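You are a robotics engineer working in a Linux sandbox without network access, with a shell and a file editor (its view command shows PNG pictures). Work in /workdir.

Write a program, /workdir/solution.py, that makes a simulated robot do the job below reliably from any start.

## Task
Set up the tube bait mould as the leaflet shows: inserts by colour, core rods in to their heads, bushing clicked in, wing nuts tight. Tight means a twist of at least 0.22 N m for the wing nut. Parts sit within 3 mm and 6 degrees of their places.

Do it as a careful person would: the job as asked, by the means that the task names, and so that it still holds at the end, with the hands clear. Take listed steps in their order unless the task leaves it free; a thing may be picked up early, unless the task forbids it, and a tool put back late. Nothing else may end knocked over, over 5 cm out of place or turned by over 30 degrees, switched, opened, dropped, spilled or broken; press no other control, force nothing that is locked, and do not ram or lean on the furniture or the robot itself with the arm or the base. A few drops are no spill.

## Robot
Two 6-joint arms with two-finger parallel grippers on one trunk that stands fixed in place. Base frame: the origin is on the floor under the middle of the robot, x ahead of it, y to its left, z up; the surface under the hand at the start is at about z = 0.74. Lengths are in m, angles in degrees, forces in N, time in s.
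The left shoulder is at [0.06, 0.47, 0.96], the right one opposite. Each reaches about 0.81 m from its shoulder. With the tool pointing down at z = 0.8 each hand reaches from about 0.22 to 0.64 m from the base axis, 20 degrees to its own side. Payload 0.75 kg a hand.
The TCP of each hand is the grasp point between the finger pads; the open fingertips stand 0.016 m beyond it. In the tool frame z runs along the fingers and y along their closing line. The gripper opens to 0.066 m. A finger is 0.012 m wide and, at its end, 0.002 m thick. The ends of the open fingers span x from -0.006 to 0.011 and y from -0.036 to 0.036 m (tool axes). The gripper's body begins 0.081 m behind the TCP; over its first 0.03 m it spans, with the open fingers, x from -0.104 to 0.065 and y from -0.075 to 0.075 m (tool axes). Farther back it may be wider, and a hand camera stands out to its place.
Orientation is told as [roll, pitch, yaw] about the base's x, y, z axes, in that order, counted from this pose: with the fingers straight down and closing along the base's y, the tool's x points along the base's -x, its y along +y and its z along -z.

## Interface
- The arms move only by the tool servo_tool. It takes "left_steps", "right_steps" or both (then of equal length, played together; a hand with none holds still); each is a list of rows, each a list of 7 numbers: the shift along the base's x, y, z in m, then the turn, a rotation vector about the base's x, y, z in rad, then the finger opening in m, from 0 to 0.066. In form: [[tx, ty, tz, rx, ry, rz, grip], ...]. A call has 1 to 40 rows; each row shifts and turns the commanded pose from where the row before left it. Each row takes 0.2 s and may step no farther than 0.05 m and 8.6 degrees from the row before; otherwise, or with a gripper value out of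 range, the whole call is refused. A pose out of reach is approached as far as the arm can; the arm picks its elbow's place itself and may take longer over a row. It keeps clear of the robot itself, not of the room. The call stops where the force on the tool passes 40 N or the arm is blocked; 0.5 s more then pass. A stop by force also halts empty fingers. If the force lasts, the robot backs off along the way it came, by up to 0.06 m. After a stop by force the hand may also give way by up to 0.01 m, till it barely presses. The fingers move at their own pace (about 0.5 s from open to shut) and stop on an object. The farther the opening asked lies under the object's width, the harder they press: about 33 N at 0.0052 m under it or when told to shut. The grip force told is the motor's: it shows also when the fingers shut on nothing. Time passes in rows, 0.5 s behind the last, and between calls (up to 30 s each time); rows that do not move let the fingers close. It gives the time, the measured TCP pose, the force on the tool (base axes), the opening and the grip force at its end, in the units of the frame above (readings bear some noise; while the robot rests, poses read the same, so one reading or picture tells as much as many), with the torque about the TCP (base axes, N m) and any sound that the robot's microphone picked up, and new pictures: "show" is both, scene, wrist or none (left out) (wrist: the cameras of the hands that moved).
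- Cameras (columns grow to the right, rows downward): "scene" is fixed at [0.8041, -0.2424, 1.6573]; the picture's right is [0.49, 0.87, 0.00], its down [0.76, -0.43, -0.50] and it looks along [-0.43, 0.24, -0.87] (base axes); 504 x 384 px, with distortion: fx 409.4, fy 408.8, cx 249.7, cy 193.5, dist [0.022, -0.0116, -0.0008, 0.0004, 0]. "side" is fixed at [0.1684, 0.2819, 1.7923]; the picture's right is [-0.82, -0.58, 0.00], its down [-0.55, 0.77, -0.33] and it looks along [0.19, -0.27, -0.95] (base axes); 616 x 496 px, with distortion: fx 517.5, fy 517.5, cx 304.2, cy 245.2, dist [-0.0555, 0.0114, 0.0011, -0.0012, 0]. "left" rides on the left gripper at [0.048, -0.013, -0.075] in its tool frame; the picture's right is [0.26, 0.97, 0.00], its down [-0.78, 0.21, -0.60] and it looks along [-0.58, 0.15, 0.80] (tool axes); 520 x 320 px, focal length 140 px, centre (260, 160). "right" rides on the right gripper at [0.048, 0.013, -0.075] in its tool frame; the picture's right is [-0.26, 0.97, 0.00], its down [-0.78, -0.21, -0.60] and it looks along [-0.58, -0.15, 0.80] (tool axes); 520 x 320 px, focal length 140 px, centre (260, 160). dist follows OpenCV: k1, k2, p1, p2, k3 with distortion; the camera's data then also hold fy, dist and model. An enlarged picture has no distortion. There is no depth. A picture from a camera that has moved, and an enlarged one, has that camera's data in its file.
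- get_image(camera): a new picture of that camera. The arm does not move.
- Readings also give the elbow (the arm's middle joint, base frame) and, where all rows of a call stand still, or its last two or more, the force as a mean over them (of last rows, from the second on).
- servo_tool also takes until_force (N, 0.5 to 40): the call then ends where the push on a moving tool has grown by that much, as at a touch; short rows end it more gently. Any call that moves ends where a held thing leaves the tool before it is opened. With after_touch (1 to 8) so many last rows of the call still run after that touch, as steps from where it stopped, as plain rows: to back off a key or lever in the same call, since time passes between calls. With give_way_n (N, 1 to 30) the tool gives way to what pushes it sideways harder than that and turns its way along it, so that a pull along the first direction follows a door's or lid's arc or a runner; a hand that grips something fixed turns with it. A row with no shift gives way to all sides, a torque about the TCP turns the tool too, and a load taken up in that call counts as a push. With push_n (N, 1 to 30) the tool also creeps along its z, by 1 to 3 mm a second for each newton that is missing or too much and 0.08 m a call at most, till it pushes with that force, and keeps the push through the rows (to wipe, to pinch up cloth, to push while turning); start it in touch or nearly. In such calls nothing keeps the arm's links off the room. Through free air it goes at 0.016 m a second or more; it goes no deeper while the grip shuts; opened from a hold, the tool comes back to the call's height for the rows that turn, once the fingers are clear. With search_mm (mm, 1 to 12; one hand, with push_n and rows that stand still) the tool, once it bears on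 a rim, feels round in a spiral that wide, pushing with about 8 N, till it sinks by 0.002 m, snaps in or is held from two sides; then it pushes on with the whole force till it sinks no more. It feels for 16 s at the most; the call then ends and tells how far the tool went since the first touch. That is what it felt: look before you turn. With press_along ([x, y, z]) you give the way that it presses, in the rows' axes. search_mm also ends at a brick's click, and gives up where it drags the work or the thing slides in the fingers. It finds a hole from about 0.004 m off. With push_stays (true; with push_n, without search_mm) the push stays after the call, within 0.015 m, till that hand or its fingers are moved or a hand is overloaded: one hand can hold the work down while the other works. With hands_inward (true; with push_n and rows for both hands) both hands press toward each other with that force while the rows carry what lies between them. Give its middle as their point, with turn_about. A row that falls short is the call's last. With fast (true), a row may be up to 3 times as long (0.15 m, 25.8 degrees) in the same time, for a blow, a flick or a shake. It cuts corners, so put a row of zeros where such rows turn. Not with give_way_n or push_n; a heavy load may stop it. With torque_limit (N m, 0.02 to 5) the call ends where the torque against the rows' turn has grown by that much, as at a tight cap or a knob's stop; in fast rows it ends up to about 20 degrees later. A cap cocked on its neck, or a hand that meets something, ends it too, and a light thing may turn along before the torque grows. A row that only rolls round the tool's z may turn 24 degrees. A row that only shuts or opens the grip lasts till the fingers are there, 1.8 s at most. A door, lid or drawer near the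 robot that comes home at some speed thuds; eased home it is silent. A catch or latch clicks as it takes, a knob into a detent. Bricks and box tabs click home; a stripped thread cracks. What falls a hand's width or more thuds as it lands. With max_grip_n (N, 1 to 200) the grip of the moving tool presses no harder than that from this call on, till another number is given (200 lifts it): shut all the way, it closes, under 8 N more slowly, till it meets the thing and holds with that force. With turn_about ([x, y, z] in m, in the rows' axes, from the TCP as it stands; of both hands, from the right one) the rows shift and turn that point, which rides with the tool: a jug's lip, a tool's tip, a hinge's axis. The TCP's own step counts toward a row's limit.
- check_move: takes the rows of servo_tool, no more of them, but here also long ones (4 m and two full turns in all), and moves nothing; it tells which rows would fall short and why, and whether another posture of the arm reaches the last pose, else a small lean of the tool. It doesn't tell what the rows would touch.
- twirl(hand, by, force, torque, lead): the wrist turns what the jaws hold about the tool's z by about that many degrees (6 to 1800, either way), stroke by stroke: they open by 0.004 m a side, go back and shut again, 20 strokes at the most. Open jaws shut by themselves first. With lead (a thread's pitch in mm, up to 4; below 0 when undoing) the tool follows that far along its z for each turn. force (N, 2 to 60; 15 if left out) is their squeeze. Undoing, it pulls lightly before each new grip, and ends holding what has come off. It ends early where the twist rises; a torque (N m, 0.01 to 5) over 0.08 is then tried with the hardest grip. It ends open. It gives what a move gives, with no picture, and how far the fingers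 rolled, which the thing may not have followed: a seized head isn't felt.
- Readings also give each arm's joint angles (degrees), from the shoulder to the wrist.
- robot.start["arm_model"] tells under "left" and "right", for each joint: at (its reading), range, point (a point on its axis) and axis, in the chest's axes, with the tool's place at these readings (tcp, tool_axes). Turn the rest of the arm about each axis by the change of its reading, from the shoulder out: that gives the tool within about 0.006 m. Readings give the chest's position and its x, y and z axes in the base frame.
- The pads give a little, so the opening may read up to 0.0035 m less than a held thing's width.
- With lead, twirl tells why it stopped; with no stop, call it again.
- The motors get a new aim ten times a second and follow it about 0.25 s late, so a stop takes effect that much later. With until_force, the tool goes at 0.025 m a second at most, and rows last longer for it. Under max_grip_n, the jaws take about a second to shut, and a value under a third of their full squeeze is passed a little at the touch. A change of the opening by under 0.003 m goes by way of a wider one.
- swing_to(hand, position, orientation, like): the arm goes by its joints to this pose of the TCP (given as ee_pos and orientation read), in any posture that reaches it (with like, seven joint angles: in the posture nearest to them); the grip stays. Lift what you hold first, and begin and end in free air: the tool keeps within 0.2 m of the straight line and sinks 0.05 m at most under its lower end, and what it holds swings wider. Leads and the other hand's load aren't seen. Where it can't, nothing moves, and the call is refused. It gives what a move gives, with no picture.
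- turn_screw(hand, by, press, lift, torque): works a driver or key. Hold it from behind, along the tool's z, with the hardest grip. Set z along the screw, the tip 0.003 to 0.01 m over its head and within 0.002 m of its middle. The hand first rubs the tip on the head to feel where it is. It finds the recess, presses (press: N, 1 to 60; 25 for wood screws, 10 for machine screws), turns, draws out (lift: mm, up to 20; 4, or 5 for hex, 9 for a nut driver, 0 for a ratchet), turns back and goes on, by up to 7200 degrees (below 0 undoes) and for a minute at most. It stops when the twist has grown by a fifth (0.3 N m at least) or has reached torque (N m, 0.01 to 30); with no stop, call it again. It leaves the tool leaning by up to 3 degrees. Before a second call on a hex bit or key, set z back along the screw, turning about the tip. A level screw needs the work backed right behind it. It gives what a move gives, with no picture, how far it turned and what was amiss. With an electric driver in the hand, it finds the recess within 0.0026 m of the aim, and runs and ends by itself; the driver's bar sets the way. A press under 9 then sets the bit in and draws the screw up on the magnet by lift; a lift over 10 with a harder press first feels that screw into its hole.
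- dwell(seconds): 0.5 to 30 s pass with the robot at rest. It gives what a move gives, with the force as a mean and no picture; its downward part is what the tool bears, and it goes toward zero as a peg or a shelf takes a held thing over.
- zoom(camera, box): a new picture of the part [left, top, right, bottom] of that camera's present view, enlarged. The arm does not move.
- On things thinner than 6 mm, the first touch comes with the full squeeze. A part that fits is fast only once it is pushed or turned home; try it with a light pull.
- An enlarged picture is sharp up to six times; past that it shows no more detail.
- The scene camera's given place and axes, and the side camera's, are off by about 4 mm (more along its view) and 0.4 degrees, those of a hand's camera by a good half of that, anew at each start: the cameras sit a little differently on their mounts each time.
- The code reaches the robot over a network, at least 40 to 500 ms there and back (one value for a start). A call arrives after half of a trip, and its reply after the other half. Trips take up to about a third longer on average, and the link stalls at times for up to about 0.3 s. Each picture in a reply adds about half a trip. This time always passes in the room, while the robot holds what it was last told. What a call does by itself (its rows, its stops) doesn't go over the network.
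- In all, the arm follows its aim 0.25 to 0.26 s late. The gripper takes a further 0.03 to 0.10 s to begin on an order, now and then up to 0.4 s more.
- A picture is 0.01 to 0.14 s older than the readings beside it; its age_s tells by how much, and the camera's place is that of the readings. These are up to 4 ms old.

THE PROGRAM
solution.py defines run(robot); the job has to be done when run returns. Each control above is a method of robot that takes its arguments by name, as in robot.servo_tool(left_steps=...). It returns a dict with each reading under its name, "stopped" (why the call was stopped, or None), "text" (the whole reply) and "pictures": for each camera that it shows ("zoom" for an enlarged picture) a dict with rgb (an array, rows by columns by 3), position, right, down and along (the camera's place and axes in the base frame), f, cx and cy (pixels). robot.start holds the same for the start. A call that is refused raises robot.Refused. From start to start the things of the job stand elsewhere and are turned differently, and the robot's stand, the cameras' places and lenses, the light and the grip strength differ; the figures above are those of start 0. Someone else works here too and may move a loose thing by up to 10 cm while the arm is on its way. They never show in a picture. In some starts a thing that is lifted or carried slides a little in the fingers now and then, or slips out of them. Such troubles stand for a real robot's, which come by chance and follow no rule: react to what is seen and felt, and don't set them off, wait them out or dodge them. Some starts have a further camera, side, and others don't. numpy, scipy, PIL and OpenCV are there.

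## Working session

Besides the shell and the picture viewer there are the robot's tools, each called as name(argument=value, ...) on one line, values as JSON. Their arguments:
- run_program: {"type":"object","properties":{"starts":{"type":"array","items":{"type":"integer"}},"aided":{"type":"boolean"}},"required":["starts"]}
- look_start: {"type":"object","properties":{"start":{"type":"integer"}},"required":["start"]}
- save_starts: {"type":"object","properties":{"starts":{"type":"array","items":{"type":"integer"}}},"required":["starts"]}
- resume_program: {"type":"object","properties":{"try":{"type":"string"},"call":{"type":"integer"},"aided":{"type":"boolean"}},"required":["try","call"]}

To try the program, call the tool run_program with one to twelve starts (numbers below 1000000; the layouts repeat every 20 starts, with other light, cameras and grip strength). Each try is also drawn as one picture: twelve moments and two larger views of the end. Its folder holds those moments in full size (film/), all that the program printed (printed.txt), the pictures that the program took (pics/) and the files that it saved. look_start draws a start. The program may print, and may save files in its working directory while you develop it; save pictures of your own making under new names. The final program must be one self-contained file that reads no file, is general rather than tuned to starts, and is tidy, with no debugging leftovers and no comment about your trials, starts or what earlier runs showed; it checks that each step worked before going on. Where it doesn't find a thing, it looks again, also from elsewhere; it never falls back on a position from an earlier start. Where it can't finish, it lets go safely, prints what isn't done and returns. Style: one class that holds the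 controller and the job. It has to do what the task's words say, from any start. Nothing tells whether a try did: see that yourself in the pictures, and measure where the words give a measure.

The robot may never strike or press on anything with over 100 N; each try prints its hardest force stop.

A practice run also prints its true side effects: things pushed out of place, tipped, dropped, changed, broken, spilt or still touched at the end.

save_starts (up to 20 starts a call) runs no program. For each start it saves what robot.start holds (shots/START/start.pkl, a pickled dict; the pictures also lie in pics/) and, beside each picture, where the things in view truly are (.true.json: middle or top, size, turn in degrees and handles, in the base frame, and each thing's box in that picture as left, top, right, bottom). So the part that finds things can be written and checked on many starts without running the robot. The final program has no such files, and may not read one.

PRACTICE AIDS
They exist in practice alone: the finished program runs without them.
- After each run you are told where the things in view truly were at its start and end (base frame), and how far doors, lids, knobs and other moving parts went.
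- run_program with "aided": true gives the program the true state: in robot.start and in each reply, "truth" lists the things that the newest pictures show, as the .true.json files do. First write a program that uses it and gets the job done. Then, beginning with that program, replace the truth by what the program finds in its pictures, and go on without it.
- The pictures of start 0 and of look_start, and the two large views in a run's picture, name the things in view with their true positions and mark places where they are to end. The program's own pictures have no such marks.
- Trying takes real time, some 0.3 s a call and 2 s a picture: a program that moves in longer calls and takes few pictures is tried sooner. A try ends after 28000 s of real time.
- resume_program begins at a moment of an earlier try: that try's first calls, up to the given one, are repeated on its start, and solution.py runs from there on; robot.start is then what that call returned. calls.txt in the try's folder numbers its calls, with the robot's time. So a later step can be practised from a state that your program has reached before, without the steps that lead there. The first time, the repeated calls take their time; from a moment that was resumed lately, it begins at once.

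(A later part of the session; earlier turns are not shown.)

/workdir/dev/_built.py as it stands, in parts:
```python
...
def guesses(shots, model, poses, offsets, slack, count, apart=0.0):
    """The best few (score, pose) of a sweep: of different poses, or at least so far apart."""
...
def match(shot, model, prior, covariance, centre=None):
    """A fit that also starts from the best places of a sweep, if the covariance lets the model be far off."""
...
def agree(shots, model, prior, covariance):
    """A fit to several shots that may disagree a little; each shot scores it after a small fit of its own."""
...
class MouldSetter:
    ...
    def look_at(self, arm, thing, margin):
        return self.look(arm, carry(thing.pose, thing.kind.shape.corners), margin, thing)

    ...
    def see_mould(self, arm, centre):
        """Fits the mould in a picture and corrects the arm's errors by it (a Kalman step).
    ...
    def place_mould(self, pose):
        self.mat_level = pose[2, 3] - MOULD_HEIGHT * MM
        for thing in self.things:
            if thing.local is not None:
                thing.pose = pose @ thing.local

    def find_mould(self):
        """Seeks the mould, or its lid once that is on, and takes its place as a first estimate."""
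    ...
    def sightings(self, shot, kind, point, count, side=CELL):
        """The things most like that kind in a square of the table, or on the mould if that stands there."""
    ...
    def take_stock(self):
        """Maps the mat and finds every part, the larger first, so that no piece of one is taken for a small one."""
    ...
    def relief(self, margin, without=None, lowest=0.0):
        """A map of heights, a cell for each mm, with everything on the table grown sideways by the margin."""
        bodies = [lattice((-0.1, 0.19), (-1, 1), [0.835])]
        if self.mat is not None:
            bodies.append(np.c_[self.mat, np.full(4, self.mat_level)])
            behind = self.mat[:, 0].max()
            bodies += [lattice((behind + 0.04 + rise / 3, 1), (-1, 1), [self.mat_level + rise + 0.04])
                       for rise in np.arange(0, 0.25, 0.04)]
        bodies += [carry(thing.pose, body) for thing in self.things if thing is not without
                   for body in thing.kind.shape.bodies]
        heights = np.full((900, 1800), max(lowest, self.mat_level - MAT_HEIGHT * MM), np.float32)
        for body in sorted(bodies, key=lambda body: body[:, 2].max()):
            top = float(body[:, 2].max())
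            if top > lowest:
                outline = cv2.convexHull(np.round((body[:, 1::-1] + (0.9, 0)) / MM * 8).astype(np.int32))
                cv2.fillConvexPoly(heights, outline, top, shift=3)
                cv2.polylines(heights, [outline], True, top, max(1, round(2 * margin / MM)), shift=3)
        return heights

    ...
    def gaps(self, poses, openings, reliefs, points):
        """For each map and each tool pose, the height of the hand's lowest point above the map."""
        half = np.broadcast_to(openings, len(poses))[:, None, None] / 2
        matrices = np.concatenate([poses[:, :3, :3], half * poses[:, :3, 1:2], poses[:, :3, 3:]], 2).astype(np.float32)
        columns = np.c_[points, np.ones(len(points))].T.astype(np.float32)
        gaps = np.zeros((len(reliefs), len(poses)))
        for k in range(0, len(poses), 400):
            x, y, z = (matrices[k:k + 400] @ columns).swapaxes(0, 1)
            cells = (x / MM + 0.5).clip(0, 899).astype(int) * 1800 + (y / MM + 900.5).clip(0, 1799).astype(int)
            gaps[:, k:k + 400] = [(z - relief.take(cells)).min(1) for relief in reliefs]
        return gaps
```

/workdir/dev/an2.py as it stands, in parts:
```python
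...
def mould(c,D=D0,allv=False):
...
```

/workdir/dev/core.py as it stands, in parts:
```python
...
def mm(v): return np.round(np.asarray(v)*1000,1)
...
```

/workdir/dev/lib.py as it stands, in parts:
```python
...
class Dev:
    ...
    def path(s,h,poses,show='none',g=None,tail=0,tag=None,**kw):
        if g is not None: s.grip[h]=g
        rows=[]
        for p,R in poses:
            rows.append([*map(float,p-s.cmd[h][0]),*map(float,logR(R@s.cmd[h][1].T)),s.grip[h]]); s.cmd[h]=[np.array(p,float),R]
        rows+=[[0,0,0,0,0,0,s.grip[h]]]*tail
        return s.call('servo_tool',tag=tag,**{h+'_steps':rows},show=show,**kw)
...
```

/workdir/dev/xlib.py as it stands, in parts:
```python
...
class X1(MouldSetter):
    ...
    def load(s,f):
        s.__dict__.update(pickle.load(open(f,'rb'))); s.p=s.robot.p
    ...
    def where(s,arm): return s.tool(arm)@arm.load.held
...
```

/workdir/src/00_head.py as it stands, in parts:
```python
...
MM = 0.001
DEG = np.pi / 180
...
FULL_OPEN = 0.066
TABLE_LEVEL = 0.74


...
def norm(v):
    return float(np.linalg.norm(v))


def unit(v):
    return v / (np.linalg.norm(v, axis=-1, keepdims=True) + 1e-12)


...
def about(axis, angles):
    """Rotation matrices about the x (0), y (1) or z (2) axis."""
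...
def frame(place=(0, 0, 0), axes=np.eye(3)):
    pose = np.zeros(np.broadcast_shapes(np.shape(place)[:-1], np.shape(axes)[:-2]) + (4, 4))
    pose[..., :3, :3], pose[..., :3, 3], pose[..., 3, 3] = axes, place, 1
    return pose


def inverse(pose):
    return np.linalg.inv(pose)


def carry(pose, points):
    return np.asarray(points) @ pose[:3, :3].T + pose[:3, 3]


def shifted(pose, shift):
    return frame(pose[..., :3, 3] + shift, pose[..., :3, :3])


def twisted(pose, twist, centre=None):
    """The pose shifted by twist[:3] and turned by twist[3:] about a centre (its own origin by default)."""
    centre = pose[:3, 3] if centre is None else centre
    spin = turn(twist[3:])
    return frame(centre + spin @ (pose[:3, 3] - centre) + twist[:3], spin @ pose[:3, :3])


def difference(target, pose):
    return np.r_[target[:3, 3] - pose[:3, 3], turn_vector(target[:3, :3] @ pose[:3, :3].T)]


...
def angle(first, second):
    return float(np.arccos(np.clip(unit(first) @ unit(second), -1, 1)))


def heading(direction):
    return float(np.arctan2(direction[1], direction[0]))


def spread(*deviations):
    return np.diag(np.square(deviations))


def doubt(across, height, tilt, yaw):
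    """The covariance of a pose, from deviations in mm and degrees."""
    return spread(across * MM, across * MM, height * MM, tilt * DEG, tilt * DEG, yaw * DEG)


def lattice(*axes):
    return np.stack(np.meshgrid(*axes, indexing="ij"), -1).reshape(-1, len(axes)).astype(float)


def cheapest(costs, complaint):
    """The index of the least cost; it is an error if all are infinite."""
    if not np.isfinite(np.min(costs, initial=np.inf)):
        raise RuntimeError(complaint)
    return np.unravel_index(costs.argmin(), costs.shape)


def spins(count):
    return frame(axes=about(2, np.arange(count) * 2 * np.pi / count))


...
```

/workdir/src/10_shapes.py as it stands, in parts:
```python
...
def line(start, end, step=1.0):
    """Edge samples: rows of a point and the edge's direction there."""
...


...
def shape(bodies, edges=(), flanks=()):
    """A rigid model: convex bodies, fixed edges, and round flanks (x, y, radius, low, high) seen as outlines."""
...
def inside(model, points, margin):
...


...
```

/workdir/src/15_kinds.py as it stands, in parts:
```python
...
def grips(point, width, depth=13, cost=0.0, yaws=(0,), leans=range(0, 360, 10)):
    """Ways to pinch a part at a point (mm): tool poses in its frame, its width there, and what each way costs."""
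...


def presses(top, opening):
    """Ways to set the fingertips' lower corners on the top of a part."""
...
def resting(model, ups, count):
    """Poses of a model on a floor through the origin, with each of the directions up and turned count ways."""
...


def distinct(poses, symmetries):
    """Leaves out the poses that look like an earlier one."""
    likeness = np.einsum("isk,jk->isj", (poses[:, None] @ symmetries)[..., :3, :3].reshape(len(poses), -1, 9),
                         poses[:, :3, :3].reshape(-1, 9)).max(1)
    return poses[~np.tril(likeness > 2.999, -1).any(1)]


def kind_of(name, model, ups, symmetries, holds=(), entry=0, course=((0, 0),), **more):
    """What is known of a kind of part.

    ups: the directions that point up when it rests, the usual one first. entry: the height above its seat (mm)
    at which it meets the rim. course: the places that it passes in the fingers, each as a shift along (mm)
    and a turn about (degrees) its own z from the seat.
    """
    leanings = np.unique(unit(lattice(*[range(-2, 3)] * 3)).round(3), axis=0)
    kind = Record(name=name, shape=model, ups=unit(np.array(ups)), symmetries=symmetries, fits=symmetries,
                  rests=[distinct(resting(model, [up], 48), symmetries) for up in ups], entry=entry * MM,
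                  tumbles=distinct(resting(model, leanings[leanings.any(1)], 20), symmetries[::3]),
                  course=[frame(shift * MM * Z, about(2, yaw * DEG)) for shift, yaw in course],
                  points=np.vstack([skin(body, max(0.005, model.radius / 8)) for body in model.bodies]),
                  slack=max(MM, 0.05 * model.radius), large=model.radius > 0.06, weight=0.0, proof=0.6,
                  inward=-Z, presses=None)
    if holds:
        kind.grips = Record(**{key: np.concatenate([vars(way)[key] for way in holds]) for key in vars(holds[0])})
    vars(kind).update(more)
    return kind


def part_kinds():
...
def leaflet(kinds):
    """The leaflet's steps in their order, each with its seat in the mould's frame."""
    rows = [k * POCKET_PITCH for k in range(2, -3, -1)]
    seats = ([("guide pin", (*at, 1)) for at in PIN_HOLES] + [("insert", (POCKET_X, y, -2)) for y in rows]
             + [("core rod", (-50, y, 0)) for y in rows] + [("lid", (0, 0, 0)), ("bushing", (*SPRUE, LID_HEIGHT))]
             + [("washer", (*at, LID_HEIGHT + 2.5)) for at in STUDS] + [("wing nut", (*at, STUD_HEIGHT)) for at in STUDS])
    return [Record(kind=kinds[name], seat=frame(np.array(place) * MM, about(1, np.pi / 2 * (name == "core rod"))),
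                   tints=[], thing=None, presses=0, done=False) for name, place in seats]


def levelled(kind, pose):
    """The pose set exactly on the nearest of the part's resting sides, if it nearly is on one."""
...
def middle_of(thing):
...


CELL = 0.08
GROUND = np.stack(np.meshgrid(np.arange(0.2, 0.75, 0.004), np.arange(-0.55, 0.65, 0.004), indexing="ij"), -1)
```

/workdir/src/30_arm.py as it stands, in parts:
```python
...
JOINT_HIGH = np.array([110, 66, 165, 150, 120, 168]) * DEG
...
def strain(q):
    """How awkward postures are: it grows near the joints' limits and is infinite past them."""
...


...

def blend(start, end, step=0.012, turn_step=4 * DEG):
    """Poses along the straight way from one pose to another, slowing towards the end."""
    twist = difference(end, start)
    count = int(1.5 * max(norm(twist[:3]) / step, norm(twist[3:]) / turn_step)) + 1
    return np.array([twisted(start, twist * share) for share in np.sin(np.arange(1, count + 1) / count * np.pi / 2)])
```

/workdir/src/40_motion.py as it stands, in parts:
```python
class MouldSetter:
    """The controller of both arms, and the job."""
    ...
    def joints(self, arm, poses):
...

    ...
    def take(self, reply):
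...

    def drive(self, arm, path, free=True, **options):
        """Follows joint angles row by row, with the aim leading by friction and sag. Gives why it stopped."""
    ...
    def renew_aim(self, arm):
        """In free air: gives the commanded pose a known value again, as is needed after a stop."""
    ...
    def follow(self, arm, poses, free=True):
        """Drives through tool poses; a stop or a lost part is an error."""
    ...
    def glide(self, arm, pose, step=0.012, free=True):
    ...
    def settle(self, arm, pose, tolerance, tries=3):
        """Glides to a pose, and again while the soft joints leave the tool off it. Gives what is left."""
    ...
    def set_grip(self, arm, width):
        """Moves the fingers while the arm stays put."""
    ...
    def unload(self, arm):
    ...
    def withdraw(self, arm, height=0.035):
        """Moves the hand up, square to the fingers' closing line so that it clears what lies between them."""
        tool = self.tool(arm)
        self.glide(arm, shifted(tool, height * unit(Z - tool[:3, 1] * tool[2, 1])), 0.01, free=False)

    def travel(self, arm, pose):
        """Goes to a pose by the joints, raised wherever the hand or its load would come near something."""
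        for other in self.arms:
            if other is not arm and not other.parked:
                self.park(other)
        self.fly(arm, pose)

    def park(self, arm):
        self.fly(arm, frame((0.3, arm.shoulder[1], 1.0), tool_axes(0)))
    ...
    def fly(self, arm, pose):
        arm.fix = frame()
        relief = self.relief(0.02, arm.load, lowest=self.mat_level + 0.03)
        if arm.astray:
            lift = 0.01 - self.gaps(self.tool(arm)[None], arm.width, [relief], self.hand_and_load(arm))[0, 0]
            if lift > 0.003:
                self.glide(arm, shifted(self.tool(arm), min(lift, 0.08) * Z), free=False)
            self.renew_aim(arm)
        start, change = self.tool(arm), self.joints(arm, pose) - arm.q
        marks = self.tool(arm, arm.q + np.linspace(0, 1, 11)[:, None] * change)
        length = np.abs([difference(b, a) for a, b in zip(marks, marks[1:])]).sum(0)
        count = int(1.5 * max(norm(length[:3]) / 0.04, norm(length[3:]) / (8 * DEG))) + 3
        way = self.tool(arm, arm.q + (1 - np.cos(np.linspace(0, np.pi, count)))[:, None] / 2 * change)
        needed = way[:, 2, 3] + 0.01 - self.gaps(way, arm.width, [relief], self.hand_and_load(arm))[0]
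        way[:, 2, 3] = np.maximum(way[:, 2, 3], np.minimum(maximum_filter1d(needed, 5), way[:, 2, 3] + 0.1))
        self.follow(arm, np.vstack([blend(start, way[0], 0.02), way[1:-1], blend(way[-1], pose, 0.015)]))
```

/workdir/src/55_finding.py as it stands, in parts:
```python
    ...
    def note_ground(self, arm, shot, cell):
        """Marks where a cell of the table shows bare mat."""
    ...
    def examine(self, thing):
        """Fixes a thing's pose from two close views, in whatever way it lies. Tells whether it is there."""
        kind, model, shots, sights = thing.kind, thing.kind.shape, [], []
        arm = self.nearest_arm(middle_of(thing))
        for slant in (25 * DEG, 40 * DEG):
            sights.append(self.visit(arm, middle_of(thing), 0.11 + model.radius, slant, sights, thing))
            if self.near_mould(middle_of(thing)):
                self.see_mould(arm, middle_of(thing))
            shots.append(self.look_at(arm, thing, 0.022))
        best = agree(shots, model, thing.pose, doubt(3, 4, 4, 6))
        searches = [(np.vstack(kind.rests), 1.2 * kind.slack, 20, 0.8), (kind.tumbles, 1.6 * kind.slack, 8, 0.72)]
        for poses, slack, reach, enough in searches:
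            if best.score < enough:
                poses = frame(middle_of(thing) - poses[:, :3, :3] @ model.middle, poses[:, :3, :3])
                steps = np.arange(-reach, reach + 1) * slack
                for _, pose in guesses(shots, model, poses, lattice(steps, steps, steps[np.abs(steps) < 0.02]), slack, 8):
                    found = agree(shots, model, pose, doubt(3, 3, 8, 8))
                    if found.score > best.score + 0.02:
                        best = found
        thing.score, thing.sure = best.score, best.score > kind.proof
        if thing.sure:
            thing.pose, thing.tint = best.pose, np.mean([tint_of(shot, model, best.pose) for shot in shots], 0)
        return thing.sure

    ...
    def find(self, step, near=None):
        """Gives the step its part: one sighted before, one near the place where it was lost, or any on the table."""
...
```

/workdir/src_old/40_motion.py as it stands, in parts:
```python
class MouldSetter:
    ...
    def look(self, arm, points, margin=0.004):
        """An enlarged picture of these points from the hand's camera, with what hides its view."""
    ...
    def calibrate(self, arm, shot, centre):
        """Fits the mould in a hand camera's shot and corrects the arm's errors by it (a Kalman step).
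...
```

```bash
cd /workdir; python - <<'E'
s=open('/workdir/src/15_kinds.py').read()
a=s.index('def distinct'); b=s.index('def kind_of')
s=s[:a]+'''def distinct(poses, symmetries, apart):
    """Leaves out the poses that look like an earlier one to within an angle."""
    kept = []
    while len(poses):
        kept.append(poses[0])
        alike = (poses[0] @ symmetries)[:, :3, :3].reshape(-1, 9) @ poses[:, :3, :3].reshape(-1, 9).T
        poses = poses[alike.max(0) < 1 + 2 * np.cos(apart)]
    return np.array(kept)


def tumbles(kind):
    """Poses in all the ways that a part can be turned."""
    ups = lattice(*[range(-3, 4)] * 3)
    return distinct(resting(kind.shape, ups[np.abs(ups).max(1) == 3], 30), kind.symmetries, 9 * DEG)


'''+s[b:]
s=s.replace('''    leanings = np.unique(unit(lattice(*[range(-2, 3)] * 3)).round(3), axis=0)
''','').replace('''                  tumbles=distinct(resting(model, leanings[leanings.any(1)], 20), symmetries[::3]),
''','').replace("distinct(resting(model, [up], 48), symmetries)","distinct(resting(model, [up], 48), symmetries, (8 if len(symmetries) > 2 else 2) * DEG)")
s=s.replace("distinct(resting(model, [up], 48), symmetries, (8 if len(symmetries) > 2 else 2) * DEG)","distinct(resting(model, [up], 48), dense, 2 * DEG)")
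s=s.replace('''    kind = Record(name=name, shape=model,''','''    dense = np.vstack([symmetries, symmetries @ spins(48)[1]]) if len(symmetries) > 2 else symmetries
    kind = Record(name=name, shape=model,''')
open('/workdir/src/15_kinds.py','w').write(s)
s=open('/workdir/src/55_finding.py').read()
a=s.index('        searches = ['); b=s.index('        thing.score, thing.sure')
s=s[:a]+'''        for tumbled, slack, reach, enough in ((False, 1.2 * kind.slack, 20, 0.8), (True, 1.6 * kind.slack, 8, 0.72)):
            if best.score < enough:
                axes = (tumbles(kind) if tumbled else np.vstack(kind.rests))[:, :3, :3]
                steps = np.arange(-reach, reach + 1) * slack
                for _, pose in guesses(shots, model, frame(middle_of(thing) - axes @ model.middle, axes),
                                       lattice(steps, steps, steps[np.abs(steps) < 0.02]), slack, 8):
                    found = agree(shots, model, pose, doubt(3, 3, 8, 8))
                    if found.score > best.score + 0.02:
                        best = found
'''+s[b:]
open('/workdir/src/55_finding.py','w').write(s)
E
cat > src/60_planning.py <<'E'
    # ------------------------------------------------------------ room for the hands

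    def relief(self, margin, without=None, lowest=0.0, clutter=False):
        """A map of heights, a cell for each mm, with everything on the table grown sideways by the margin.

        With clutter, whatever is not bare mat counts as an obstacle too, except round the thing that is left out.
        """
        heights = np.full((900, 1800), max(lowest, self.mat_level - MAT_HEIGHT * MM), np.float32)
        bodies = [lattice((-0.1, 0.19), (-1, 1), [0.835])]
        if self.mat is not None:
            bodies.append(np.c_[self.mat, np.full(4, self.mat_level)])
            bodies += [lattice((self.mat[:, 0].max() + 0.04 + rise / 3, 1), (-1, 1), [self.mat_level + rise + 0.04])
                       for rise in np.arange(0, 0.25, 0.04)]
        if clutter:
            points = GROUND[self.bare == 0]
            points = points[inside(self.mat_shape, np.c_[points, np.zeros(len(points))], -0.008)]
            points = points[np.linalg.norm(points - middle_of(without)[:2], axis=1) > without.kind.shape.radius + 0.02]
            bodies += list(np.c_[points, np.full(len(points), self.mat_level + 0.022)][:, None])
        bodies += [carry(thing.pose, body) for thing in self.things if thing is not without
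                   for body in thing.kind.shape.bodies]
        for body in sorted(bodies, key=lambda body: body[:, 2].max()):
            top = float(body[:, 2].max())
            if top > lowest:
                outline = cv2.convexHull(np.round((body[:, 1::-1] + (0.9, 0)) / MM * 8).astype(np.int32))
                cv2.fillConvexPoly(heights, outline, top, shift=3)
                cv2.polylines(heights, [outline], True, top, max(1, round(2 * margin / MM)), shift=3)
        return heights

    def reliefs(self, thing):
        return [self.relief(margin * MM, thing, clutter=margin > 2) for margin in (1, 4, 9)]

    def hand_and_load(self, arm):
        if not arm.load:
            return self.hand
        points = carry(arm.load.held, arm.load.kind.points)
        return np.vstack([self.hand, np.c_[points, np.zeros(len(points))]])

    def gaps(self, poses, openings, reliefs, points):
        """For each map and each tool pose, the height of the hand's lowest point above the map."""
        half = np.broadcast_to(openings, len(poses))[:, None, None] / 2
        matrices = np.concatenate([poses[:, :3, :3], half * poses[:, :3, 1:2], poses[:, :3, 3:]], 2).astype(np.float32)
        columns = np.c_[points, np.ones(len(points))].T.astype(np.float32)
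        gaps = np.zeros((len(reliefs), len(poses)))
        for k in range(0, len(poses), 400):
            x, y, z = (matrices[k:k + 400] @ columns).swapaxes(0, 1)
            cells = (x / MM + 0.5).clip(0, 899).astype(int) * 1800 + (y / MM + 900.5).clip(0, 1799).astype(int)
            gaps[:, k:k + 400] = [(z - relief.take(cells)).min(1) for relief in reliefs]
        return gaps

    # ------------------------------------------------------------ choosing grips

    def efforts(self, poses, openings, reliefs, hand):
        """For each arm, what tool poses cost in lean, a grazing view, awkward joints and lack of room."""
        layout, openings = poses.shape[:-2], np.broadcast_to(openings, poses.shape[:-2]).ravel()
        poses = poses.reshape(-1, 4, 4)
        lean, tilt = np.arccos(-poses[:, 2, 2].clip(-1, 1)), np.arcsin(np.abs(poses[:, 2, 1]).clip(0, 1))
        slant = np.arccos((poses[:, 2, :3] @ (0.5, 0, -0.866)).clip(-1, 1))
        costs = np.tile((lean / (35 * DEG)) ** 2 + (tilt / (12 * DEG)) ** 2 + (slant / DEG - 55).clip(0) ** 2 / 300, (2, 1))
        costs[:, (lean > 62 * DEG) | (tilt > 55 * DEG * np.cos(lean) ** 4 + 10 * DEG)] = np.inf
        for arm, row in zip(self.arms, costs):
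            for rise in (0, 0.05):
                able = np.isfinite(row)
                row[able] += strain(self.joints(arm, shifted(poses[able], rise * Z)))
        able = np.isfinite(costs).any(0)
        close, near, wide = self.gaps(poses[able], openings[able], reliefs, hand) / MM
        costs[:, able] += np.where(close < -1.5, np.inf, 0.3 * (3 - close).clip(0) ** 2 + 1.5 * (near < 0) + 0.7 * (wide < 0))
        return (costs + min(self.mishaps, 3) * self.random.random(costs.shape)).reshape(2, *layout)

    def free_room(self):
        """How far each point of the ground is from anything but bare mat."""
        free = self.bare.copy()
        for thing in self.things:
            if not thing.kind.large and not any(arm.load is thing for arm in self.arms):
                free[np.linalg.norm(GROUND - middle_of(thing)[:2], axis=2) < thing.kind.shape.radius] = 0
        return cv2.distanceTransform(free, cv2.DIST_L2, 5) * norm(GROUND[0, 1] - GROUND[0, 0])

    def layings(self, kind):
        """Poses in which a part can be laid on bare mat within reach of both arms, and what each costs."""
        spare = self.free_room() - kind.shape.radius
        reach = np.max([np.linalg.norm(GROUND - arm.shoulder[:2], axis=2) for arm in self.arms], 0)
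        costs = np.where(spare > 0.004, 10 * (reach - 0.56).clip(0) + 40 * (0.025 - spare).clip(0) + 0.5 * reach, np.inf)
        poses, prices = [], []
        for _ in range(7):
            spot = np.unravel_index(costs.argmin(), costs.shape)
            for rank, rests in enumerate(kind.rests if np.isfinite(costs[spot]) else ()):
                rests = shifted(rests[::max(1, len(rests) // 12)], np.r_[GROUND[spot], self.mat_level])
                poses += list(rests)
                prices += [3 + 2 * (rank > 0) + 40 * max(0, 0.025 - spare[spot])] * len(rests)
            costs[np.linalg.norm(GROUND - GROUND[spot], axis=2) < 0.05] = np.inf
        return np.reshape(poses, (-1, 4, 4)), np.array(prices)

    def plan(self, step):
        """Finds the cheapest way to the seat, which may lay the part down to take it anew, and gives its next move.

        A move is an arm, the part's pose (None for the seat), the symmetry to use, and for a pick the grip.
        """
        thing, kind = step.thing, step.kind
        holder = next((k for k, arm in enumerate(self.arms) if arm.load), None)
        holds, widths, costs = kind.grips.poses, kind.grips.widths, kind.grips.costs
        if holder is not None:
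            holds, widths, costs = np.r_[holds, [inverse(thing.held)]], np.r_[widths, thing.width], np.r_[costs, np.inf]
        reliefs = self.reliefs(thing)

        def table(pose, turns, play, hand):
            return self.efforts((pose @ turns)[:, None] @ holds, widths + play, reliefs, hand)

        seating = np.max([table(self.mould.pose @ step.seat @ stop, kind.fits, 4 * MM, self.hand)
                          for stop in kind.course], 0)
        places, prices = self.layings(kind)
        laying = np.zeros((2, len(places), len(holds)))
        for k, place in enumerate(places):
            laying[:, k] = table(place, kind.symmetries, FINGER_PLAY, self.rough_hand).min(1)
        onward = seating.min(1)
        for _ in range(3):
            detours = laying + (prices + (laying + (costs + onward)[:, None]).min((0, 2)))[:, None]
            onward = np.minimum(onward, detours.min(1, initial=np.inf))
        if holder is None:
            picking = table(levelled(kind, thing.pose), kind.symmetries, FINGER_PLAY, self.hand)
            side, turned, grip = cheapest(picking + (costs + onward)[:, None], f"no way to take the {kind.name}")
            return Record(arm=self.arms[side], hold=kind.symmetries[turned] @ holds[grip], width=widths[grip])
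        direct = seating[holder, :, -1] + 100 * (thing.tries >= 2 and len(places) > 0)
        if direct.min() <= detours[holder, :, -1].min(initial=np.inf):
            return Record(arm=self.arms[holder], place=None, turned=kind.fits[cheapest(direct, "the seat is out of reach")])
        place = places[detours[holder, :, -1].argmin()]
        turned = table(place, kind.symmetries, FINGER_PLAY, self.rough_hand)[holder, :, -1].argmin()
        return Record(arm=self.arms[holder], place=place @ kind.symmetries[turned])

E
cat > src/70_handling.py <<'E'
    # ------------------------------------------------------------ handling parts

    def hover(self, pose, height):
        """A pose above another, reached square to the fingers' closing line."""
        return shifted(pose, height * unit(Z - pose[:3, 1] * pose[2, 1]))

    def pick(self, thing, move):
        arm, kind = move.arm, thing.kind
        self.travel(arm, self.hover(levelled(kind, thing.pose) @ move.hold, 0.035), move.width + FINGER_PLAY)
        found = match(self.look_at(arm, thing, 0.012), kind.shape, thing.pose, doubt(3, 1.5, 1.5, 4), middle_of(thing))
        thing.sure = False
        if found.score < 0.5 or norm(found.twist[:3]) > 0.01:
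            raise RuntimeError(f"the {kind.name} is not where it was")
        thing.pose = levelled(kind, found.pose)
        goal = thing.pose @ move.hold
        self.settle(arm, self.hover(goal, 0.018), 2 * MM, 2)
        if self.settle(arm, goal, 1.1 * MM) > 4 * MM:
            raise RuntimeError(f"the fingers do not get round the {kind.name}")
        self.set_grip(arm, 0)
        if abs(arm.width + 1.2 * MM - move.width) > 3 * MM:
            raise RuntimeError(f"the fingers missed the {kind.name}")
        miss = (inverse(self.tool(arm)) @ goal)[:3, 3] * (1, 0, 1)
        thing.held, thing.width, thing.tries, thing.local = frame(miss) @ inverse(move.hold), move.width, 0, None
        arm.load, arm.weight = thing, kind.weight
        self.lift(arm)

    def lift(self, arm):
        """Raises the load, gently at first; what does not come along is let go."""
        before = self.tool(arm)
        for height in (0.008, 0.012):
            self.glide(arm, self.hover(before, height), 0.004, free=False)
            if self.tool(arm)[2, 3] > before[2, 3] + 3.5 * MM:
                self.withdraw(arm, 0.03)
                return self.see_load(arm)
        self.glide(arm, before, free=False)
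        raise RuntimeError(f"the {self.release(arm, FINGER_PLAY).kind.name} is stuck")

    def see_load(self, arm):
        """Measures how the part sits in the fingers; it may have slid or swung between them."""
        thing, model = arm.load, arm.load.kind.shape
        shot = self.look_at(arm, thing, 0.012)
        tool = self.tool(arm)
        pinch, axes = carry(tool, (0, 0, 0.012)), np.kron(np.eye(2), tool[:3, :3])
        best = fit([shot], model, thing.pose, doubt(1.5, 1.5, 1.5, 1.5), centre=pinch, coarse=8)
        poses = np.array([twisted(thing.pose, np.r_[0, 0, 0, k * DEG * tool[:3, 1]], pinch) for k in range(-60, 61, 4)])
        steps = np.arange(-12, 13) * MM
        loose = axes @ spread(3 * MM, MM, 3 * MM, 3 * DEG, 8 * DEG, 3 * DEG) @ axes.T
        for _, pose in guesses([shot], model, poses, lattice(steps, [0], steps) @ tool[:3, :3].T, MM, 3, 4 * MM):
            found = fit([shot], model, pose, loose, centre=pinch, coarse=8)
            if found.score > best.score + 0.05:
                best = found
        if best.score < 0.35:
            thing.tries += 1
            raise RuntimeError(f"the {thing.kind.name} is not seen in the fingers")
        thing.pose, thing.held = best.pose, inverse(tool) @ best.pose

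    def release(self, arm, play):
        thing = self.unload(arm)
        self.set_grip(arm, thing.width + play)
        return thing

    def lay_down(self, arm, place):
        """Sets the load on the mat, after a look that the spot is still bare."""
        thing = arm.load
        self.travel(arm, shifted(place, 0.03 * Z) @ inverse(thing.held))
        spot = carry(place, thing.kind.shape.middle)
        self.note_ground(arm, self.look(arm, spot[None], 0.7 * CELL), spot)
        if self.bare[np.linalg.norm(GROUND - spot[:2], axis=2) < thing.kind.shape.radius].mean() < 0.8:
            raise RuntimeError("the spot is not free")
        self.see_load(arm)
        if angle(thing.pose[:3, 2], place[:3, 2]) > 15 * DEG:
            raise RuntimeError(f"the {thing.kind.name} has swung in the fingers")
        self.settle(arm, shifted(place, 4 * MM * Z) @ inverse(thing.held), 1.5 * MM, 2)
        self.glide(arm, shifted(place, -2.5 * MM * Z) @ inverse(thing.held), 3 * MM, free=False)
        self.release(arm, FINGER_PLAY)
        self.withdraw(arm)

    def register(self, arm, point):
        """Sees the mould from where the hand is, as is needed before any fine move at it."""
        if not self.see_mould(arm, point):
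            self.mould_misses += 1
            raise RuntimeError("the mould is not seen where it was")
        self.mould_misses = 0

    def seat(self, arm, step, turned):
        """Lines the load up over its seat, sinks it in and takes it along the rest of its course."""
        thing, kind = arm.load, step.kind
        thing.tries += 1

        def goal(stop, shift):
            return shifted(self.mould.pose @ step.seat @ stop @ turned, shift) @ inverse(thing.held)

        first, point = kind.course[0], (self.mould.pose @ step.seat)[:3, 3]
        rim = (kind.entry - (step.seat @ first - step.seat)[2, 3]) * Z
        aside = 0.14 * kind.large * np.sign(arm.shoulder[1]) * Y
        self.travel(arm, goal(first, rim + 0.025 * Z + aside))
        self.register(arm, point)
        if kind.large:
            self.glide(arm, goal(first, rim + 0.025 * Z))
        for height, tolerance in ((0.008, 1.5 * MM), (0.003, 0.5 * MM)):
            before = thing.held
            self.see_load(arm)
            if norm(difference(thing.held, before)[3:]) > 15 * DEG:
                raise RuntimeError(f"the {kind.name} has swung in the fingers")
            self.settle(arm, goal(first, rim + height * Z), tolerance, 4)
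            if height > 0.005 and not kind.large:
                self.register(arm, point)
        self.sink(arm, goal(first, 0 * Z))
        for stop in kind.course[1:]:
            self.glide(arm, goal(stop, 2.5 * MM * kind.inward - MM * Z), 2 * MM, free=False)
        self.release(arm, 4 * MM)
        self.withdraw(arm)

    def sink(self, arm, goal):
        """Lowers the tool to a pose with light pushes, circling wider and wider while the load is held up."""
        centre, radius = arm.load.pose[:3, 3], 0.0
        for _ in range(14):
            left = self.tool(arm)[2, 3] - goal[2, 3]
            depth = max(left - 4.5 * MM, -2 * MM)
            phases = np.linspace(0, 4 * np.pi, 25 if radius else 3)
            self.follow(arm, np.array([twisted(goal, np.r_[r * np.cos(a), r * np.sin(a), depth, 0, 0,
                                                           6 * r * np.sin(1.5 * a)], centre)
                                       for a, r in zip(phases, radius * np.sin(phases / 4) ** 0.5)]), free=False)
            now = self.tool(arm)[2, 3] - goal[2, 3]
            if now < 1.3 * MM:
                return
            if now > left - 1.3 * MM:
                radius += 0.8 * MM
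            if radius > 4.2 * MM:
                break
        if now > 3 * MM:
            raise RuntimeError(f"the {arm.load.kind.name} does not go in")

    def press_home(self, step):
        """Pushes a part the rest of the way with the fingertips."""
        thing, kind = step.thing, step.kind
        step.presses += 1
        ways = (step.seat @ kind.symmetries[:24])[:, None] @ kind.presses.poses
        costs = self.efforts(self.mould.pose @ ways, kind.presses.widths, self.reliefs(thing), self.hand)
        side, turned, way = cheapest(costs + [[[arm.parked]] for arm in self.arms], f"no way to press the {kind.name}")
        arm, proud = self.arms[side], max(0.0, -self.misfit(step)[:3] @ kind.inward)

        def goal(depth):
            return self.mould.pose @ shifted(ways[turned, way], depth * kind.inward)

        self.travel(arm, shifted(goal(-proud - 4 * MM), 0.02 * Z), kind.presses.widths[way])
        self.register(arm, middle_of(thing))
        self.settle(arm, goal(-proud - 4 * MM), 0.7 * MM)
        thing.sure, self.sounds = False, ""
        for depth in np.arange(3 * MM - proud, (5 + 3 * step.presses) * MM, 3 * MM):
            self.glide(arm, goal(depth), 2 * MM, free=False)
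            short = (goal(depth) - self.tool(arm))[:3, 3] @ kind.inward
            if "snap" in self.sounds or short > (2 + 3 * step.presses) * MM:
                break
        step.snapped |= "snap" in self.sounds
        self.glide(arm, goal(-proud - 3 * MM), 4 * MM, free=False)
        self.withdraw(arm, 0.025)

    # ------------------------------------------------------------ wing nuts

    def spanner(self, arm, nut, lean):
        """The open fingers astride the nut's hub, leaning away from the shoulder and turned back as far as they go."""
        point = carry(nut.pose, 7.5 * MM * Z)
        along = unit(unit((point - arm.shoulder) * (1, 1, 0)) * np.tan(lean) - Z)
        across = unit(np.cross(along, nut.pose[:3, 0]))
        axes = np.c_[np.cross(across, along), across, along] @ spins(2)[:, :3, :3]
        poses = frame(point - axes @ SPANNER_POINT, axes)
        rolls = self.joints(arm, poses)[:, 5]
        return poses[np.where(rolls > -SPANNER_ROLL, rolls, np.inf).argmin()]

    def see_wings(self, arm, step):
        """Finds how far the nut has turned and sunk on its stud."""
        nut, seat = step.thing, self.mould.pose @ step.seat
        prior = frame(np.r_[seat[:2, 3], nut.pose[2, 3] - 0.3 * MM])
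        shot = self.look(arm, carry(prior, lattice((-21, 21), (-21, 21), (0, 22)) * MM), 3 * MM, nut)
        best = max((fit([shot], nut.kind.shape, prior @ spin, doubt(0.7, 1, 0.3, 10), coarse=12) for spin in spins(24)[:12]),
                   key=lambda found: found.score)
        if best.score < 0.5:
            nut.sure = False
            raise RuntimeError("the wing nut is not on its stud")
        nut.pose = best.pose

    def roll(self, arm, start, angles, **options):
        """Rolls the tool about its z through the spanner's point. Gives the angle reached and why it stopped."""
        poses = start @ frame(SPANNER_POINT) @ frame(axes=about(2, np.asarray(angles))) @ frame(-SPANNER_POINT)
        stopped = self.drive(arm, self.joints(arm, poses), False, **options)
        return arm.q[5] - self.joints(arm, start)[5], stopped

    def twist(self, arm):
        return -np.array(self.reply[f"{arm.name}_ft_torque"]) @ self.tool(arm)[:3, 2]

    def tighten(self, step):
        """Spins the nut down with the open fingers as a spanner, stroke by stroke, and then tightens it."""
        nut, leans = step.thing, np.arange(0, 31, 2) * DEG
        angles = np.array([[self.joints(arm, shifted(self.spanner(arm, nut, lean), np.outer((0, 0.04), Z)))
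                            for lean in leans] for arm in self.arms])
        side, lean = cheapest(strain(angles * (1, 1, 1, 1, 1, 0)).sum(2) + (leans / (15 * DEG)) ** 2,
                              "the wing nut is out of reach")
        arm, lean = self.arms[side], leans[lean]
        self.travel(arm, shifted(self.spanner(arm, nut, lean), 0.035 * Z), SPANNER_OPENING)
        for _ in range(24):
            self.register(arm, nut.pose[:3, 3])
            self.see_wings(arm, step)
            start = self.spanner(arm, nut, lean)
            self.swing_over(arm, shifted(start, 0.022 * Z))
            if self.settle(arm, start, 0.9 * MM) > 3 * MM:
                raise RuntimeError("the fingers do not get round the wing nut")
            low = (inverse(self.mould.pose) @ nut.pose)[2, 3] < NUT_TIGHT + 2 * MM
            end = SPANNER_ROLL - self.joints(arm, start)[5]
            reached, stopped = self.roll(arm, start, np.arange(end, 0, -(5 if low else 8) * DEG)[::-1], torque_limit=0.3)
            tight = bool(stopped) and low and self.wrench(arm, start, reached)
            self.roll(arm, self.tool(arm), -np.array([6, 12, 18, 24]) * DEG)
            self.drive(arm, self.joints(arm, blend(self.tool(arm), shifted(self.tool(arm), 0.035 * Z))), False)
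            if arm.astray:
                self.renew_aim(arm)
            if tight:
                return
        raise RuntimeError("the wing nut does not come tight")

    def swing_over(self, arm, pose):
        """A short move in free air that may roll the wrist a long way."""
        start, change = arm.q, self.joints(arm, pose) - arm.q
        count = int(abs(change[5]) / (8 * DEG)) + 3
        shares = np.linspace(0, 1, count)[1:, None]
        self.follow(arm, self.tool(arm, start + change * np.c_[np.repeat(shares ** 6, 5, 1), shares]))

    def wrench(self, arm, start, reached):
        """Turns on in small steps until the twist is well over what the leaflet asks. Tells whether it got there."""
        start = frame(self.tool(arm)[:3, 3], start[:3, :3])
        for more in np.arange(1.5, 19, 1.5) * DEG:
            if self.joints(arm, start)[5] + reached + more > JOINT_HIGH[5]:
                break
            self.roll(arm, start, [reached + more] * 2)
            if self.twist(arm) > TIGHT_TWIST:
                return True
        return False

E
cat > src/80_job.py <<'E'
    # ------------------------------------------------------------ the job

    def misfit(self, step):
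        """The twist from a part's seat to where it is, in the mould's frame."""
        local = inverse(self.mould.pose) @ step.thing.pose
        seats = step.seat @ step.kind.fits
        miss = difference(local, seats[(seats[:, :3, :3] * local[:3, :3]).sum((1, 2)).argmax()])
        if len(step.kind.fits) > 2:
            miss[3:] -= step.seat[:3, 2] * (miss[3:] @ step.seat[:3, 2])
        return miss

    def advance(self, step):
        """Does the one next thing that the step needs."""
        thing, kind = step.thing, step.kind
        if any(arm.load for arm in self.arms):
            move = self.plan(step)
            if move.place is None:
                return self.seat(move.arm, step, move.turned)
            return self.lay_down(move.arm, move.place)
        if not thing.sure and not self.examine(thing):
            self.things = [other for other in self.things if other is not thing]
            return self.find(step, middle_of(thing))
        miss = self.misfit(step)
        proud, aside, tilt = -miss[:3] @ kind.inward, norm(np.cross(miss[:3], kind.inward)), norm(miss[3:])
        if aside > 2.5 * MM or tilt > 8 * DEG or proud > kind.entry + 3 * MM:
            return self.pick(thing, self.plan(step))
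        if kind.name == "wing nut":
            self.tighten(step)
        elif kind.presses and step.presses < 3 and (proud > 1.2 * MM or kind.name == "bushing" and not step.snapped):
            return self.press_home(step)
        elif proud > 2.2 * MM or tilt > 4.5 * DEG:
            step.presses = 0
            return self.pick(thing, self.plan(step))
        step.done, thing.local = True, inverse(self.mould.pose) @ thing.pose
        if kind.large:
            thing.local, self.landmark = step.seat, kind
            self.place_mould(self.mould.pose)
        return None

    def recover(self):
        """Frees the hands after a mishap, and seeks the mould anew if it keeps being missed."""
        for arm in [arm for arm in self.arms if not arm.parked]:
            if arm.load and arm.width < arm.load.width - 5 * MM:
                self.unload(arm)
            if arm.load:
                self.lift(arm)
            else:
                if arm.grip == 0:
                    self.set_grip(arm, arm.width + 6 * MM)
                self.withdraw(arm)
        if self.mould_misses >= 2:
            self.mould_misses = 0
            self.get_bearings()

    def get_bearings(self):
        self.find_mould()
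        for arm in self.arms:
            if not self.calibrate(arm):
                raise RuntimeError(f"the {arm.name} arm does not get its bearings on the mould")

    def insist(self, action, is_done, patience):
        """Repeats an action until its aim is reached, recovering from what goes wrong on the way."""
        self.mishaps, troubled = 0, False
        for _ in range(patience):
            try:
                if troubled:
                    troubled = False
                    self.recover()
                action()
                if is_done():
                    return
            except (RuntimeError, self.robot.Refused) as trouble:
                print(f"Trying again: {trouble}.")
                self.mishaps, troubled = self.mishaps + 1, True
        raise LookupError("too much went wrong")

    def run(self):
        try:
            self.insist(self.get_bearings, lambda: True, 4)
            self.insist(self.take_stock, lambda: True, 3)
            for step in self.steps:
                self.insist(lambda: self.advance(step), lambda: step.done, 36)
        except LookupError as trouble:
            print(f"Giving up: {trouble}.")
        for arm in self.arms:
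            self.park(arm)
        missing = [step.kind.name for step in self.steps if not step.done]
        print(f"Not done: {', '.join(missing)}." if missing else "The mould is set up.")


def run(robot):
    MouldSetter(robot).run()
E
python - <<'E'
s=open('/workdir/src/00_head.py').read()
s=s.replace('''TABLE_LEVEL = 0.74
''','''FINGER_PLAY = 0.009
TABLE_LEVEL = 0.74
SPANNER_POINT, SPANNER_OPENING, SPANNER_ROLL = np.array([0.001, 0, 0.015]), 0.023, 160 * DEG
NUT_TIGHT, TIGHT_TWIST = 0.0178, 0.4
''')
open('/workdir/src/00_head.py','w').write(s)
s=open('/workdir/src/15_kinds.py').read()
s=s.replace("presses=0, done=False","presses=0, snapped=False, done=False")
open('/workdir/src/15_kinds.py','w').write(s)
s=open('/workdir/src/40_motion.py').read()
s=s.replace('''        tool = self.tool(arm)
        self.glide(arm, shifted(tool, height * unit(Z - tool[:3, 1] * tool[2, 1])), 0.01, free=False)
''','''        self.glide(arm, above(self.tool(arm), height), 0.01, free=False)
''').replace('''        """Moves the hand up, square to the fingers' closing line so that it clears what lies between them."""
''','')
s=s.replace('''    def travel(self, arm, pose):''','''    def travel(self, arm, pose, opening=None):''').replace('''                self.park(other)
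        self.fly(arm, pose)''','''                self.park(other)
        if opening is not None:
            arm.grip = float(opening)
        self.fly(arm, pose)''')
s=s.replace("arm.width, [relief], self.hand_and_load(arm))[0]\n","max(arm.width, arm.grip), [relief],\n                                                 self.hand_and_load(arm))[0]\n")
open('/workdir/src/40_motion.py','w').write(s)
s=open('/workdir/src/30_arm.py').read()
s=s.replace('''def blend(''','''def above(pose, height):
    """A tool pose raised square to the fingers' closing line, so that they clear what lies between them."""
    return shifted(pose, height * unit(Z - pose[:3, 1] * pose[2, 1]))


def blend(''')
open('/workdir/src/30_arm.py','w').write(s)
s=open('/workdir/src/70_handling.py').read()
a=s.index('    def hover('); b=s.index('    def pick(')
s=(s[:a]+s[b:]).replace('self.hover(','above(')
open('/workdir/src/70_handling.py','w').write(s)
s=open('/workdir/src/60_planning.py').read()
s=s.replace('''            points = GROUND[self.bare == 0]
            points = points[inside(self.mat_shape, np.c_[points, np.zeros(len(points))], -0.008)]
''','''            sides = ConvexHull(self.mat).equations
            points = GROUND[(self.bare == 0) & (GROUND @ sides[:, :2].T + sides[:, 2] < -0.008).all(2)]
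''')
open('/workdir/src/60_planning.py','w').write(s)
E
cd dev; python -c "
from harness import *
t=time.time(); K=part_kinds(); print(time.time()-t,[(k.name,[len(r) for r in k.rests],len(tumbles(k))) for k in K.values()],time.time()-t)"
```

```text
0.23940086364746094 [('mould', [48], 6540), ('guide pin', [1, 24], 166), ('insert', [24, 48, 24, 48], 3270), ('core rod', [48, 48], 332), ('lid', [48], 6540), ('bushing', [1, 1, 48], 332), ('washer', [1], 166), ('wing nut', [24, 48, 48], 3270)] 16.628175020217896
```

```bash
cd /workdir/dev; cat > t18.py <<'E'
from harness import *
d=sys.argv[1]; st=int(d.rsplit('start',1)[1])
V,tiles=pickle.load(open(d+'/tiles.pkl','rb'))
J=MouldSetter(Record(start=pickle.load(open(f'/workdir/shots/{st}/start.pkl','rb'))))
for k in('errors','doubt','mat_level'): setattr(J,k,V[k])
J.mould=Record(kind=J.landmark,pose=V['mould'].pose,local=frame()); J.things=[J.mould]
for a,b in zip(J.steps,V['steps']): a.tints=b.tints
J.bare=V['bare']
f=f'/tmp/sight{st}.pkl'
if not os.path.exists(f):
    F=[]
    for name,cell,v in tiles:
        s=Record(**v); s.image=cv2.GaussianBlur(s.rgb.astype(np.float32),(0,0),.7)+30; s.maps={}
        for k in J.kinds.values():
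            if not k.large: F+=[(k.name,x.pose,x.score,x.tint) for x in J.sightings(s,k,cell,3)]
    pickle.dump(F,open(f,'wb'))
F=[Record(kind=J.kinds[n],pose=p,score=s,tint=t,local=None,sure=False) for n,p,s,t in pickle.load(open(f,'rb'))]
F.append(Record(kind=J.kinds['lid'],pose=shifted(J.mould.pose,[.05,.29,-.015]),score=.9,tint=0,local=None,sure=False))
J.scan=lambda *a:F
J.examine=lambda t:True
J.take_stock(); print(J.mat)
def desc(T): return f'lean {np.arccos(-T[2,2])/DEG:.0f} cam {np.arcsin(-T[2,0])/DEG:.0f} yaw {heading(-T[:3,0])/DEG:.0f} tilt {np.arcsin(T[2,1])/DEG:.0f}'
for s in J.steps:
    t=s.thing; print(s.kind.name,mm(middle_of(t)),t.pose[:3,2].round(2),round(t.score,2),np.round(t.tint,2)); t0=time.time()
    try:
      for i in range(5):
        m=J.plan(s); t.pose=levelled(t.kind,t.pose); T=t.pose@m.hold; print('    pick',m.arm.name,desc(T),end=' ')
        t.held=inverse(m.hold); t.width=m.width; t.tries=0; m.arm.load=t
        m=J.plan(s); m.arm.load=None
        if m.place is None:
            t.pose=J.mould.pose@s.seat@m.turned; t.local=s.seat; print('-> seat',desc(t.pose@inverse(t.held)),round(time.time()-t0,1)); break
        t.pose=m.place; print('-> lay',mm(middle_of(t)),t.pose[:3,2].round(2),desc(t.pose@inverse(t.held)))
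    except RuntimeError as e: print(e); m.arm.load=None
E
(python t18.py ../runs/028_start4 > /tmp/a4 2>&1 &  python t18.py ../runs/028_start6 > /tmp/a6 2>&1; wait); cat /tmp/a4 /tmp/a6
```

```text
[[ 0.292 -0.346]
 [ 0.632 -0.346]
 [ 0.632  0.454]
 [ 0.292  0.454]]
guide pin [605.6 148.4 753.8] [ 0.01 -0.    1.  ] 0.81 [-0.01 -0.01]
    pick left lean 20 cam 20 yaw -29 tilt 0 -> seat lean 20 cam 20 yaw -45 tilt -0 3.3
guide pin [414.2 393.4 779.9] [0.   0.01 1.  ] 0 [0.4  0.45]
    pick left lean 10 cam 10 yaw 90 tilt 0 -> seat lean 10 cam 10 yaw -60 tilt 0 3.2
insert [ 423.7 -226.1  759.2] [-0.   -0.01  1.  ] 0.84 [0.78 0.02]
    pick right lean 0 cam 0 yaw 0 tilt 0 -> lay [336.    2.  758.5] [0. 0. 1.] lean 0 cam -0 yaw -165 tilt 0
    pick left lean 0 cam -0 yaw -165 tilt 0 -> seat lean 0 cam -0 yaw -180 tilt 0 5.6
insert [ 518.9 -271.1  773.5] [-1. -0. -0.] 0.7 [0.28 0.24]
    pick right lean 10 cam -10 yaw -180 tilt 0 -> lay [336.    2.  760.7] [-1.  0.  0.] lean 10 cam -10 yaw 180 tilt -0
    pick left lean 50 cam 50 yaw 0 tilt -0 -> lay [336.    2.  758.5] [0. 0. 1.] lean 40 cam -40 yaw 60 tilt 0
    pick left lean 0 cam -0 yaw -30 tilt 0 -> seat lean 0 cam -0 yaw -180 tilt 0 8.0
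insert [ 357.4 -127.6  758.9] [-0.01 -0.    1.  ] 0.84 [-0.35  0.35]
    pick right lean 0 cam 0 yaw 109 tilt -0 -> lay [336.    2.  758.5] [0. 0. 1.] lean 0 cam -0 yaw -165 tilt 0
    pick left lean 0 cam -0 yaw -165 tilt 0 -> seat lean 0 cam -0 yaw -180 tilt 0 5.4
insert [ 329.8 -249.7  759.8] [-0.01 -0.01  1.  ] 0.86 [-0.51 -0.41]
    pick right lean 30 cam -30 yaw 120 tilt -0 -> seat lean 30 cam -30 yaw -180 tilt 0 3.1
insert [ 309.8 -160.7  756.9] [-0.  0.  1.] 0.83 [ 0.04 -0.5 ]
    pick right lean 20 cam -20 yaw 63 tilt -0 -> seat lean 20 cam -20 yaw -180 tilt 0 2.7
core rod [ 532.5 -135.6  763.5] [ 1.    0.02 -0.05] 0.82 [-0.    0.01]
    pick right lean 7 cam -7 yaw -179 tilt -0 -> lay [360.   46.  756.6] [ 0.86  0.5  -0.05] lean 7 cam -7 yaw -150 tilt 0
    pick left lean 17 cam 17 yaw 30 tilt -0 -> seat lean 20 cam 20 yaw 0 tilt -0 4.7
core rod [ 532.6 -174.2  763.9] [ 1.    0.01 -0.05] 0 [-0.    0.01]
    pick right lean 7 cam -7 yaw -179 tilt -0 -> lay [360.   46.  756.6] [ 0.86  0.5  -0.05] lean 7 cam -7 yaw -150 tilt 0
    pick left lean 17 cam 17 yaw 30 tilt -0 -> seat lean 20 cam 20 yaw 0 tilt -0 4.8
core rod [ 533.9 -211.8  761.3] [ 1.    0.02 -0.06] 0 [-0.    0.01]
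    pick right lean 27 cam -27 yaw -179 tilt -0 -> seat lean 30 cam -30 yaw -180 tilt 0 2.1
core rod [ 534.  -250.6  760.1] [ 1.    0.01 -0.05] 0 [0.   0.01]
    pick right lean 17 cam 17 yaw 0 tilt 0 -> seat lean 20 cam 20 yaw 0 tilt -0 2.6
core rod [ 534.  -287.6  761.6] [ 1.    0.02 -0.06] 0 [-0.    0.01]
    pick right lean 17 cam 17 yaw 1 tilt 0 -> seat lean 20 cam 20 yaw 0 tilt -0 2.7
lid [541.1 343.6 782.7] [0. 0. 1.] 0.9 0
    pick left lean 15 cam 15 yaw -45 tilt 0 -> seat lean 15 cam 15 yaw -45 tilt 0 0.5
bushing [385.  -32.6 762.2] [ 0.01 -0.    1.  ] 0.83 [0.4  0.47]
    pick left lean 20 cam -20 yaw 164 tilt -0 -> seat lean 20 cam -20 yaw -180 tilt -0 2.7
washer [414.1 279.6 757. ] [0. 0. 1.] 0 [-0.05 -0.06]
    pick left lean 30 cam -30 yaw -120 tilt -0 -> seat lean 30 cam -30 yaw 105 tilt 0 1.2
washer [414.3 330.1 758.1] [-0.  0.  1.] 0.82 [-0.04 -0.04]
    pick left lean 0 cam 0 yaw -0 tilt -0 -> seat lean 0 cam -0 yaw 105 tilt 0 1.0
wing nut [570.8 200.5 766. ] [0. 0. 1.] 0 [0.41 0.44]
    pick left lean 30 cam -30 yaw -179 tilt 0 -> seat lean 30 cam -30 yaw 150 tilt 0 2.3
wing nut [414.1 389.2 763. ] [-0.01 -0.02  1.  ] 0.77 [0.4  0.45]
    pick left lean 0 cam 0 yaw 0 tilt 0 -> seat lean 0 cam -0 yaw 105 tilt 0 2.6
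[[ 0.336 -0.402]
 [ 0.672 -0.402]
 [ 0.672  0.394]
 [ 0.336  0.394]]
guide pin [652.8 -36.2 763.8] [0.01 0.01 1.  ] 0.76 [-0.04  0.01]
no way to take the guide pin
Traceback (most recent call last):
  File "/workdir/dev/t18.py", line 27, in <module>
    m=J.plan(s); t.pose=levelled(t.kind,t.pose); T=t.pose@m.hold; print('    pick',m.arm.name,desc(T),end=' ')
  File "built", line 1331, in plan
    side, turned, grip = cheapest(picking + (costs + onward)[:, None], f"no way to take the {kind.name}")
                         ~~~~~~~~^^^^^^^^^^^^^^^^^^^^^^^^^^^^^^^^^^^^^^^^^^^^^^^^^^^^^^^^^^^^^^^^^^^^^^^^
  File "built", line 117, in cheapest
    raise RuntimeError(complaint)
RuntimeError: no way to take the guide pin

During handling of the above exception, another exception occurred:

Traceback (most recent call last):
  File "/workdir/dev/t18.py", line 33, in <module>
    except RuntimeError as e: print(e); m.arm.load=None
                                        ^
NameError: name 'm' is not defined. Did you mean: 'mm'?
```

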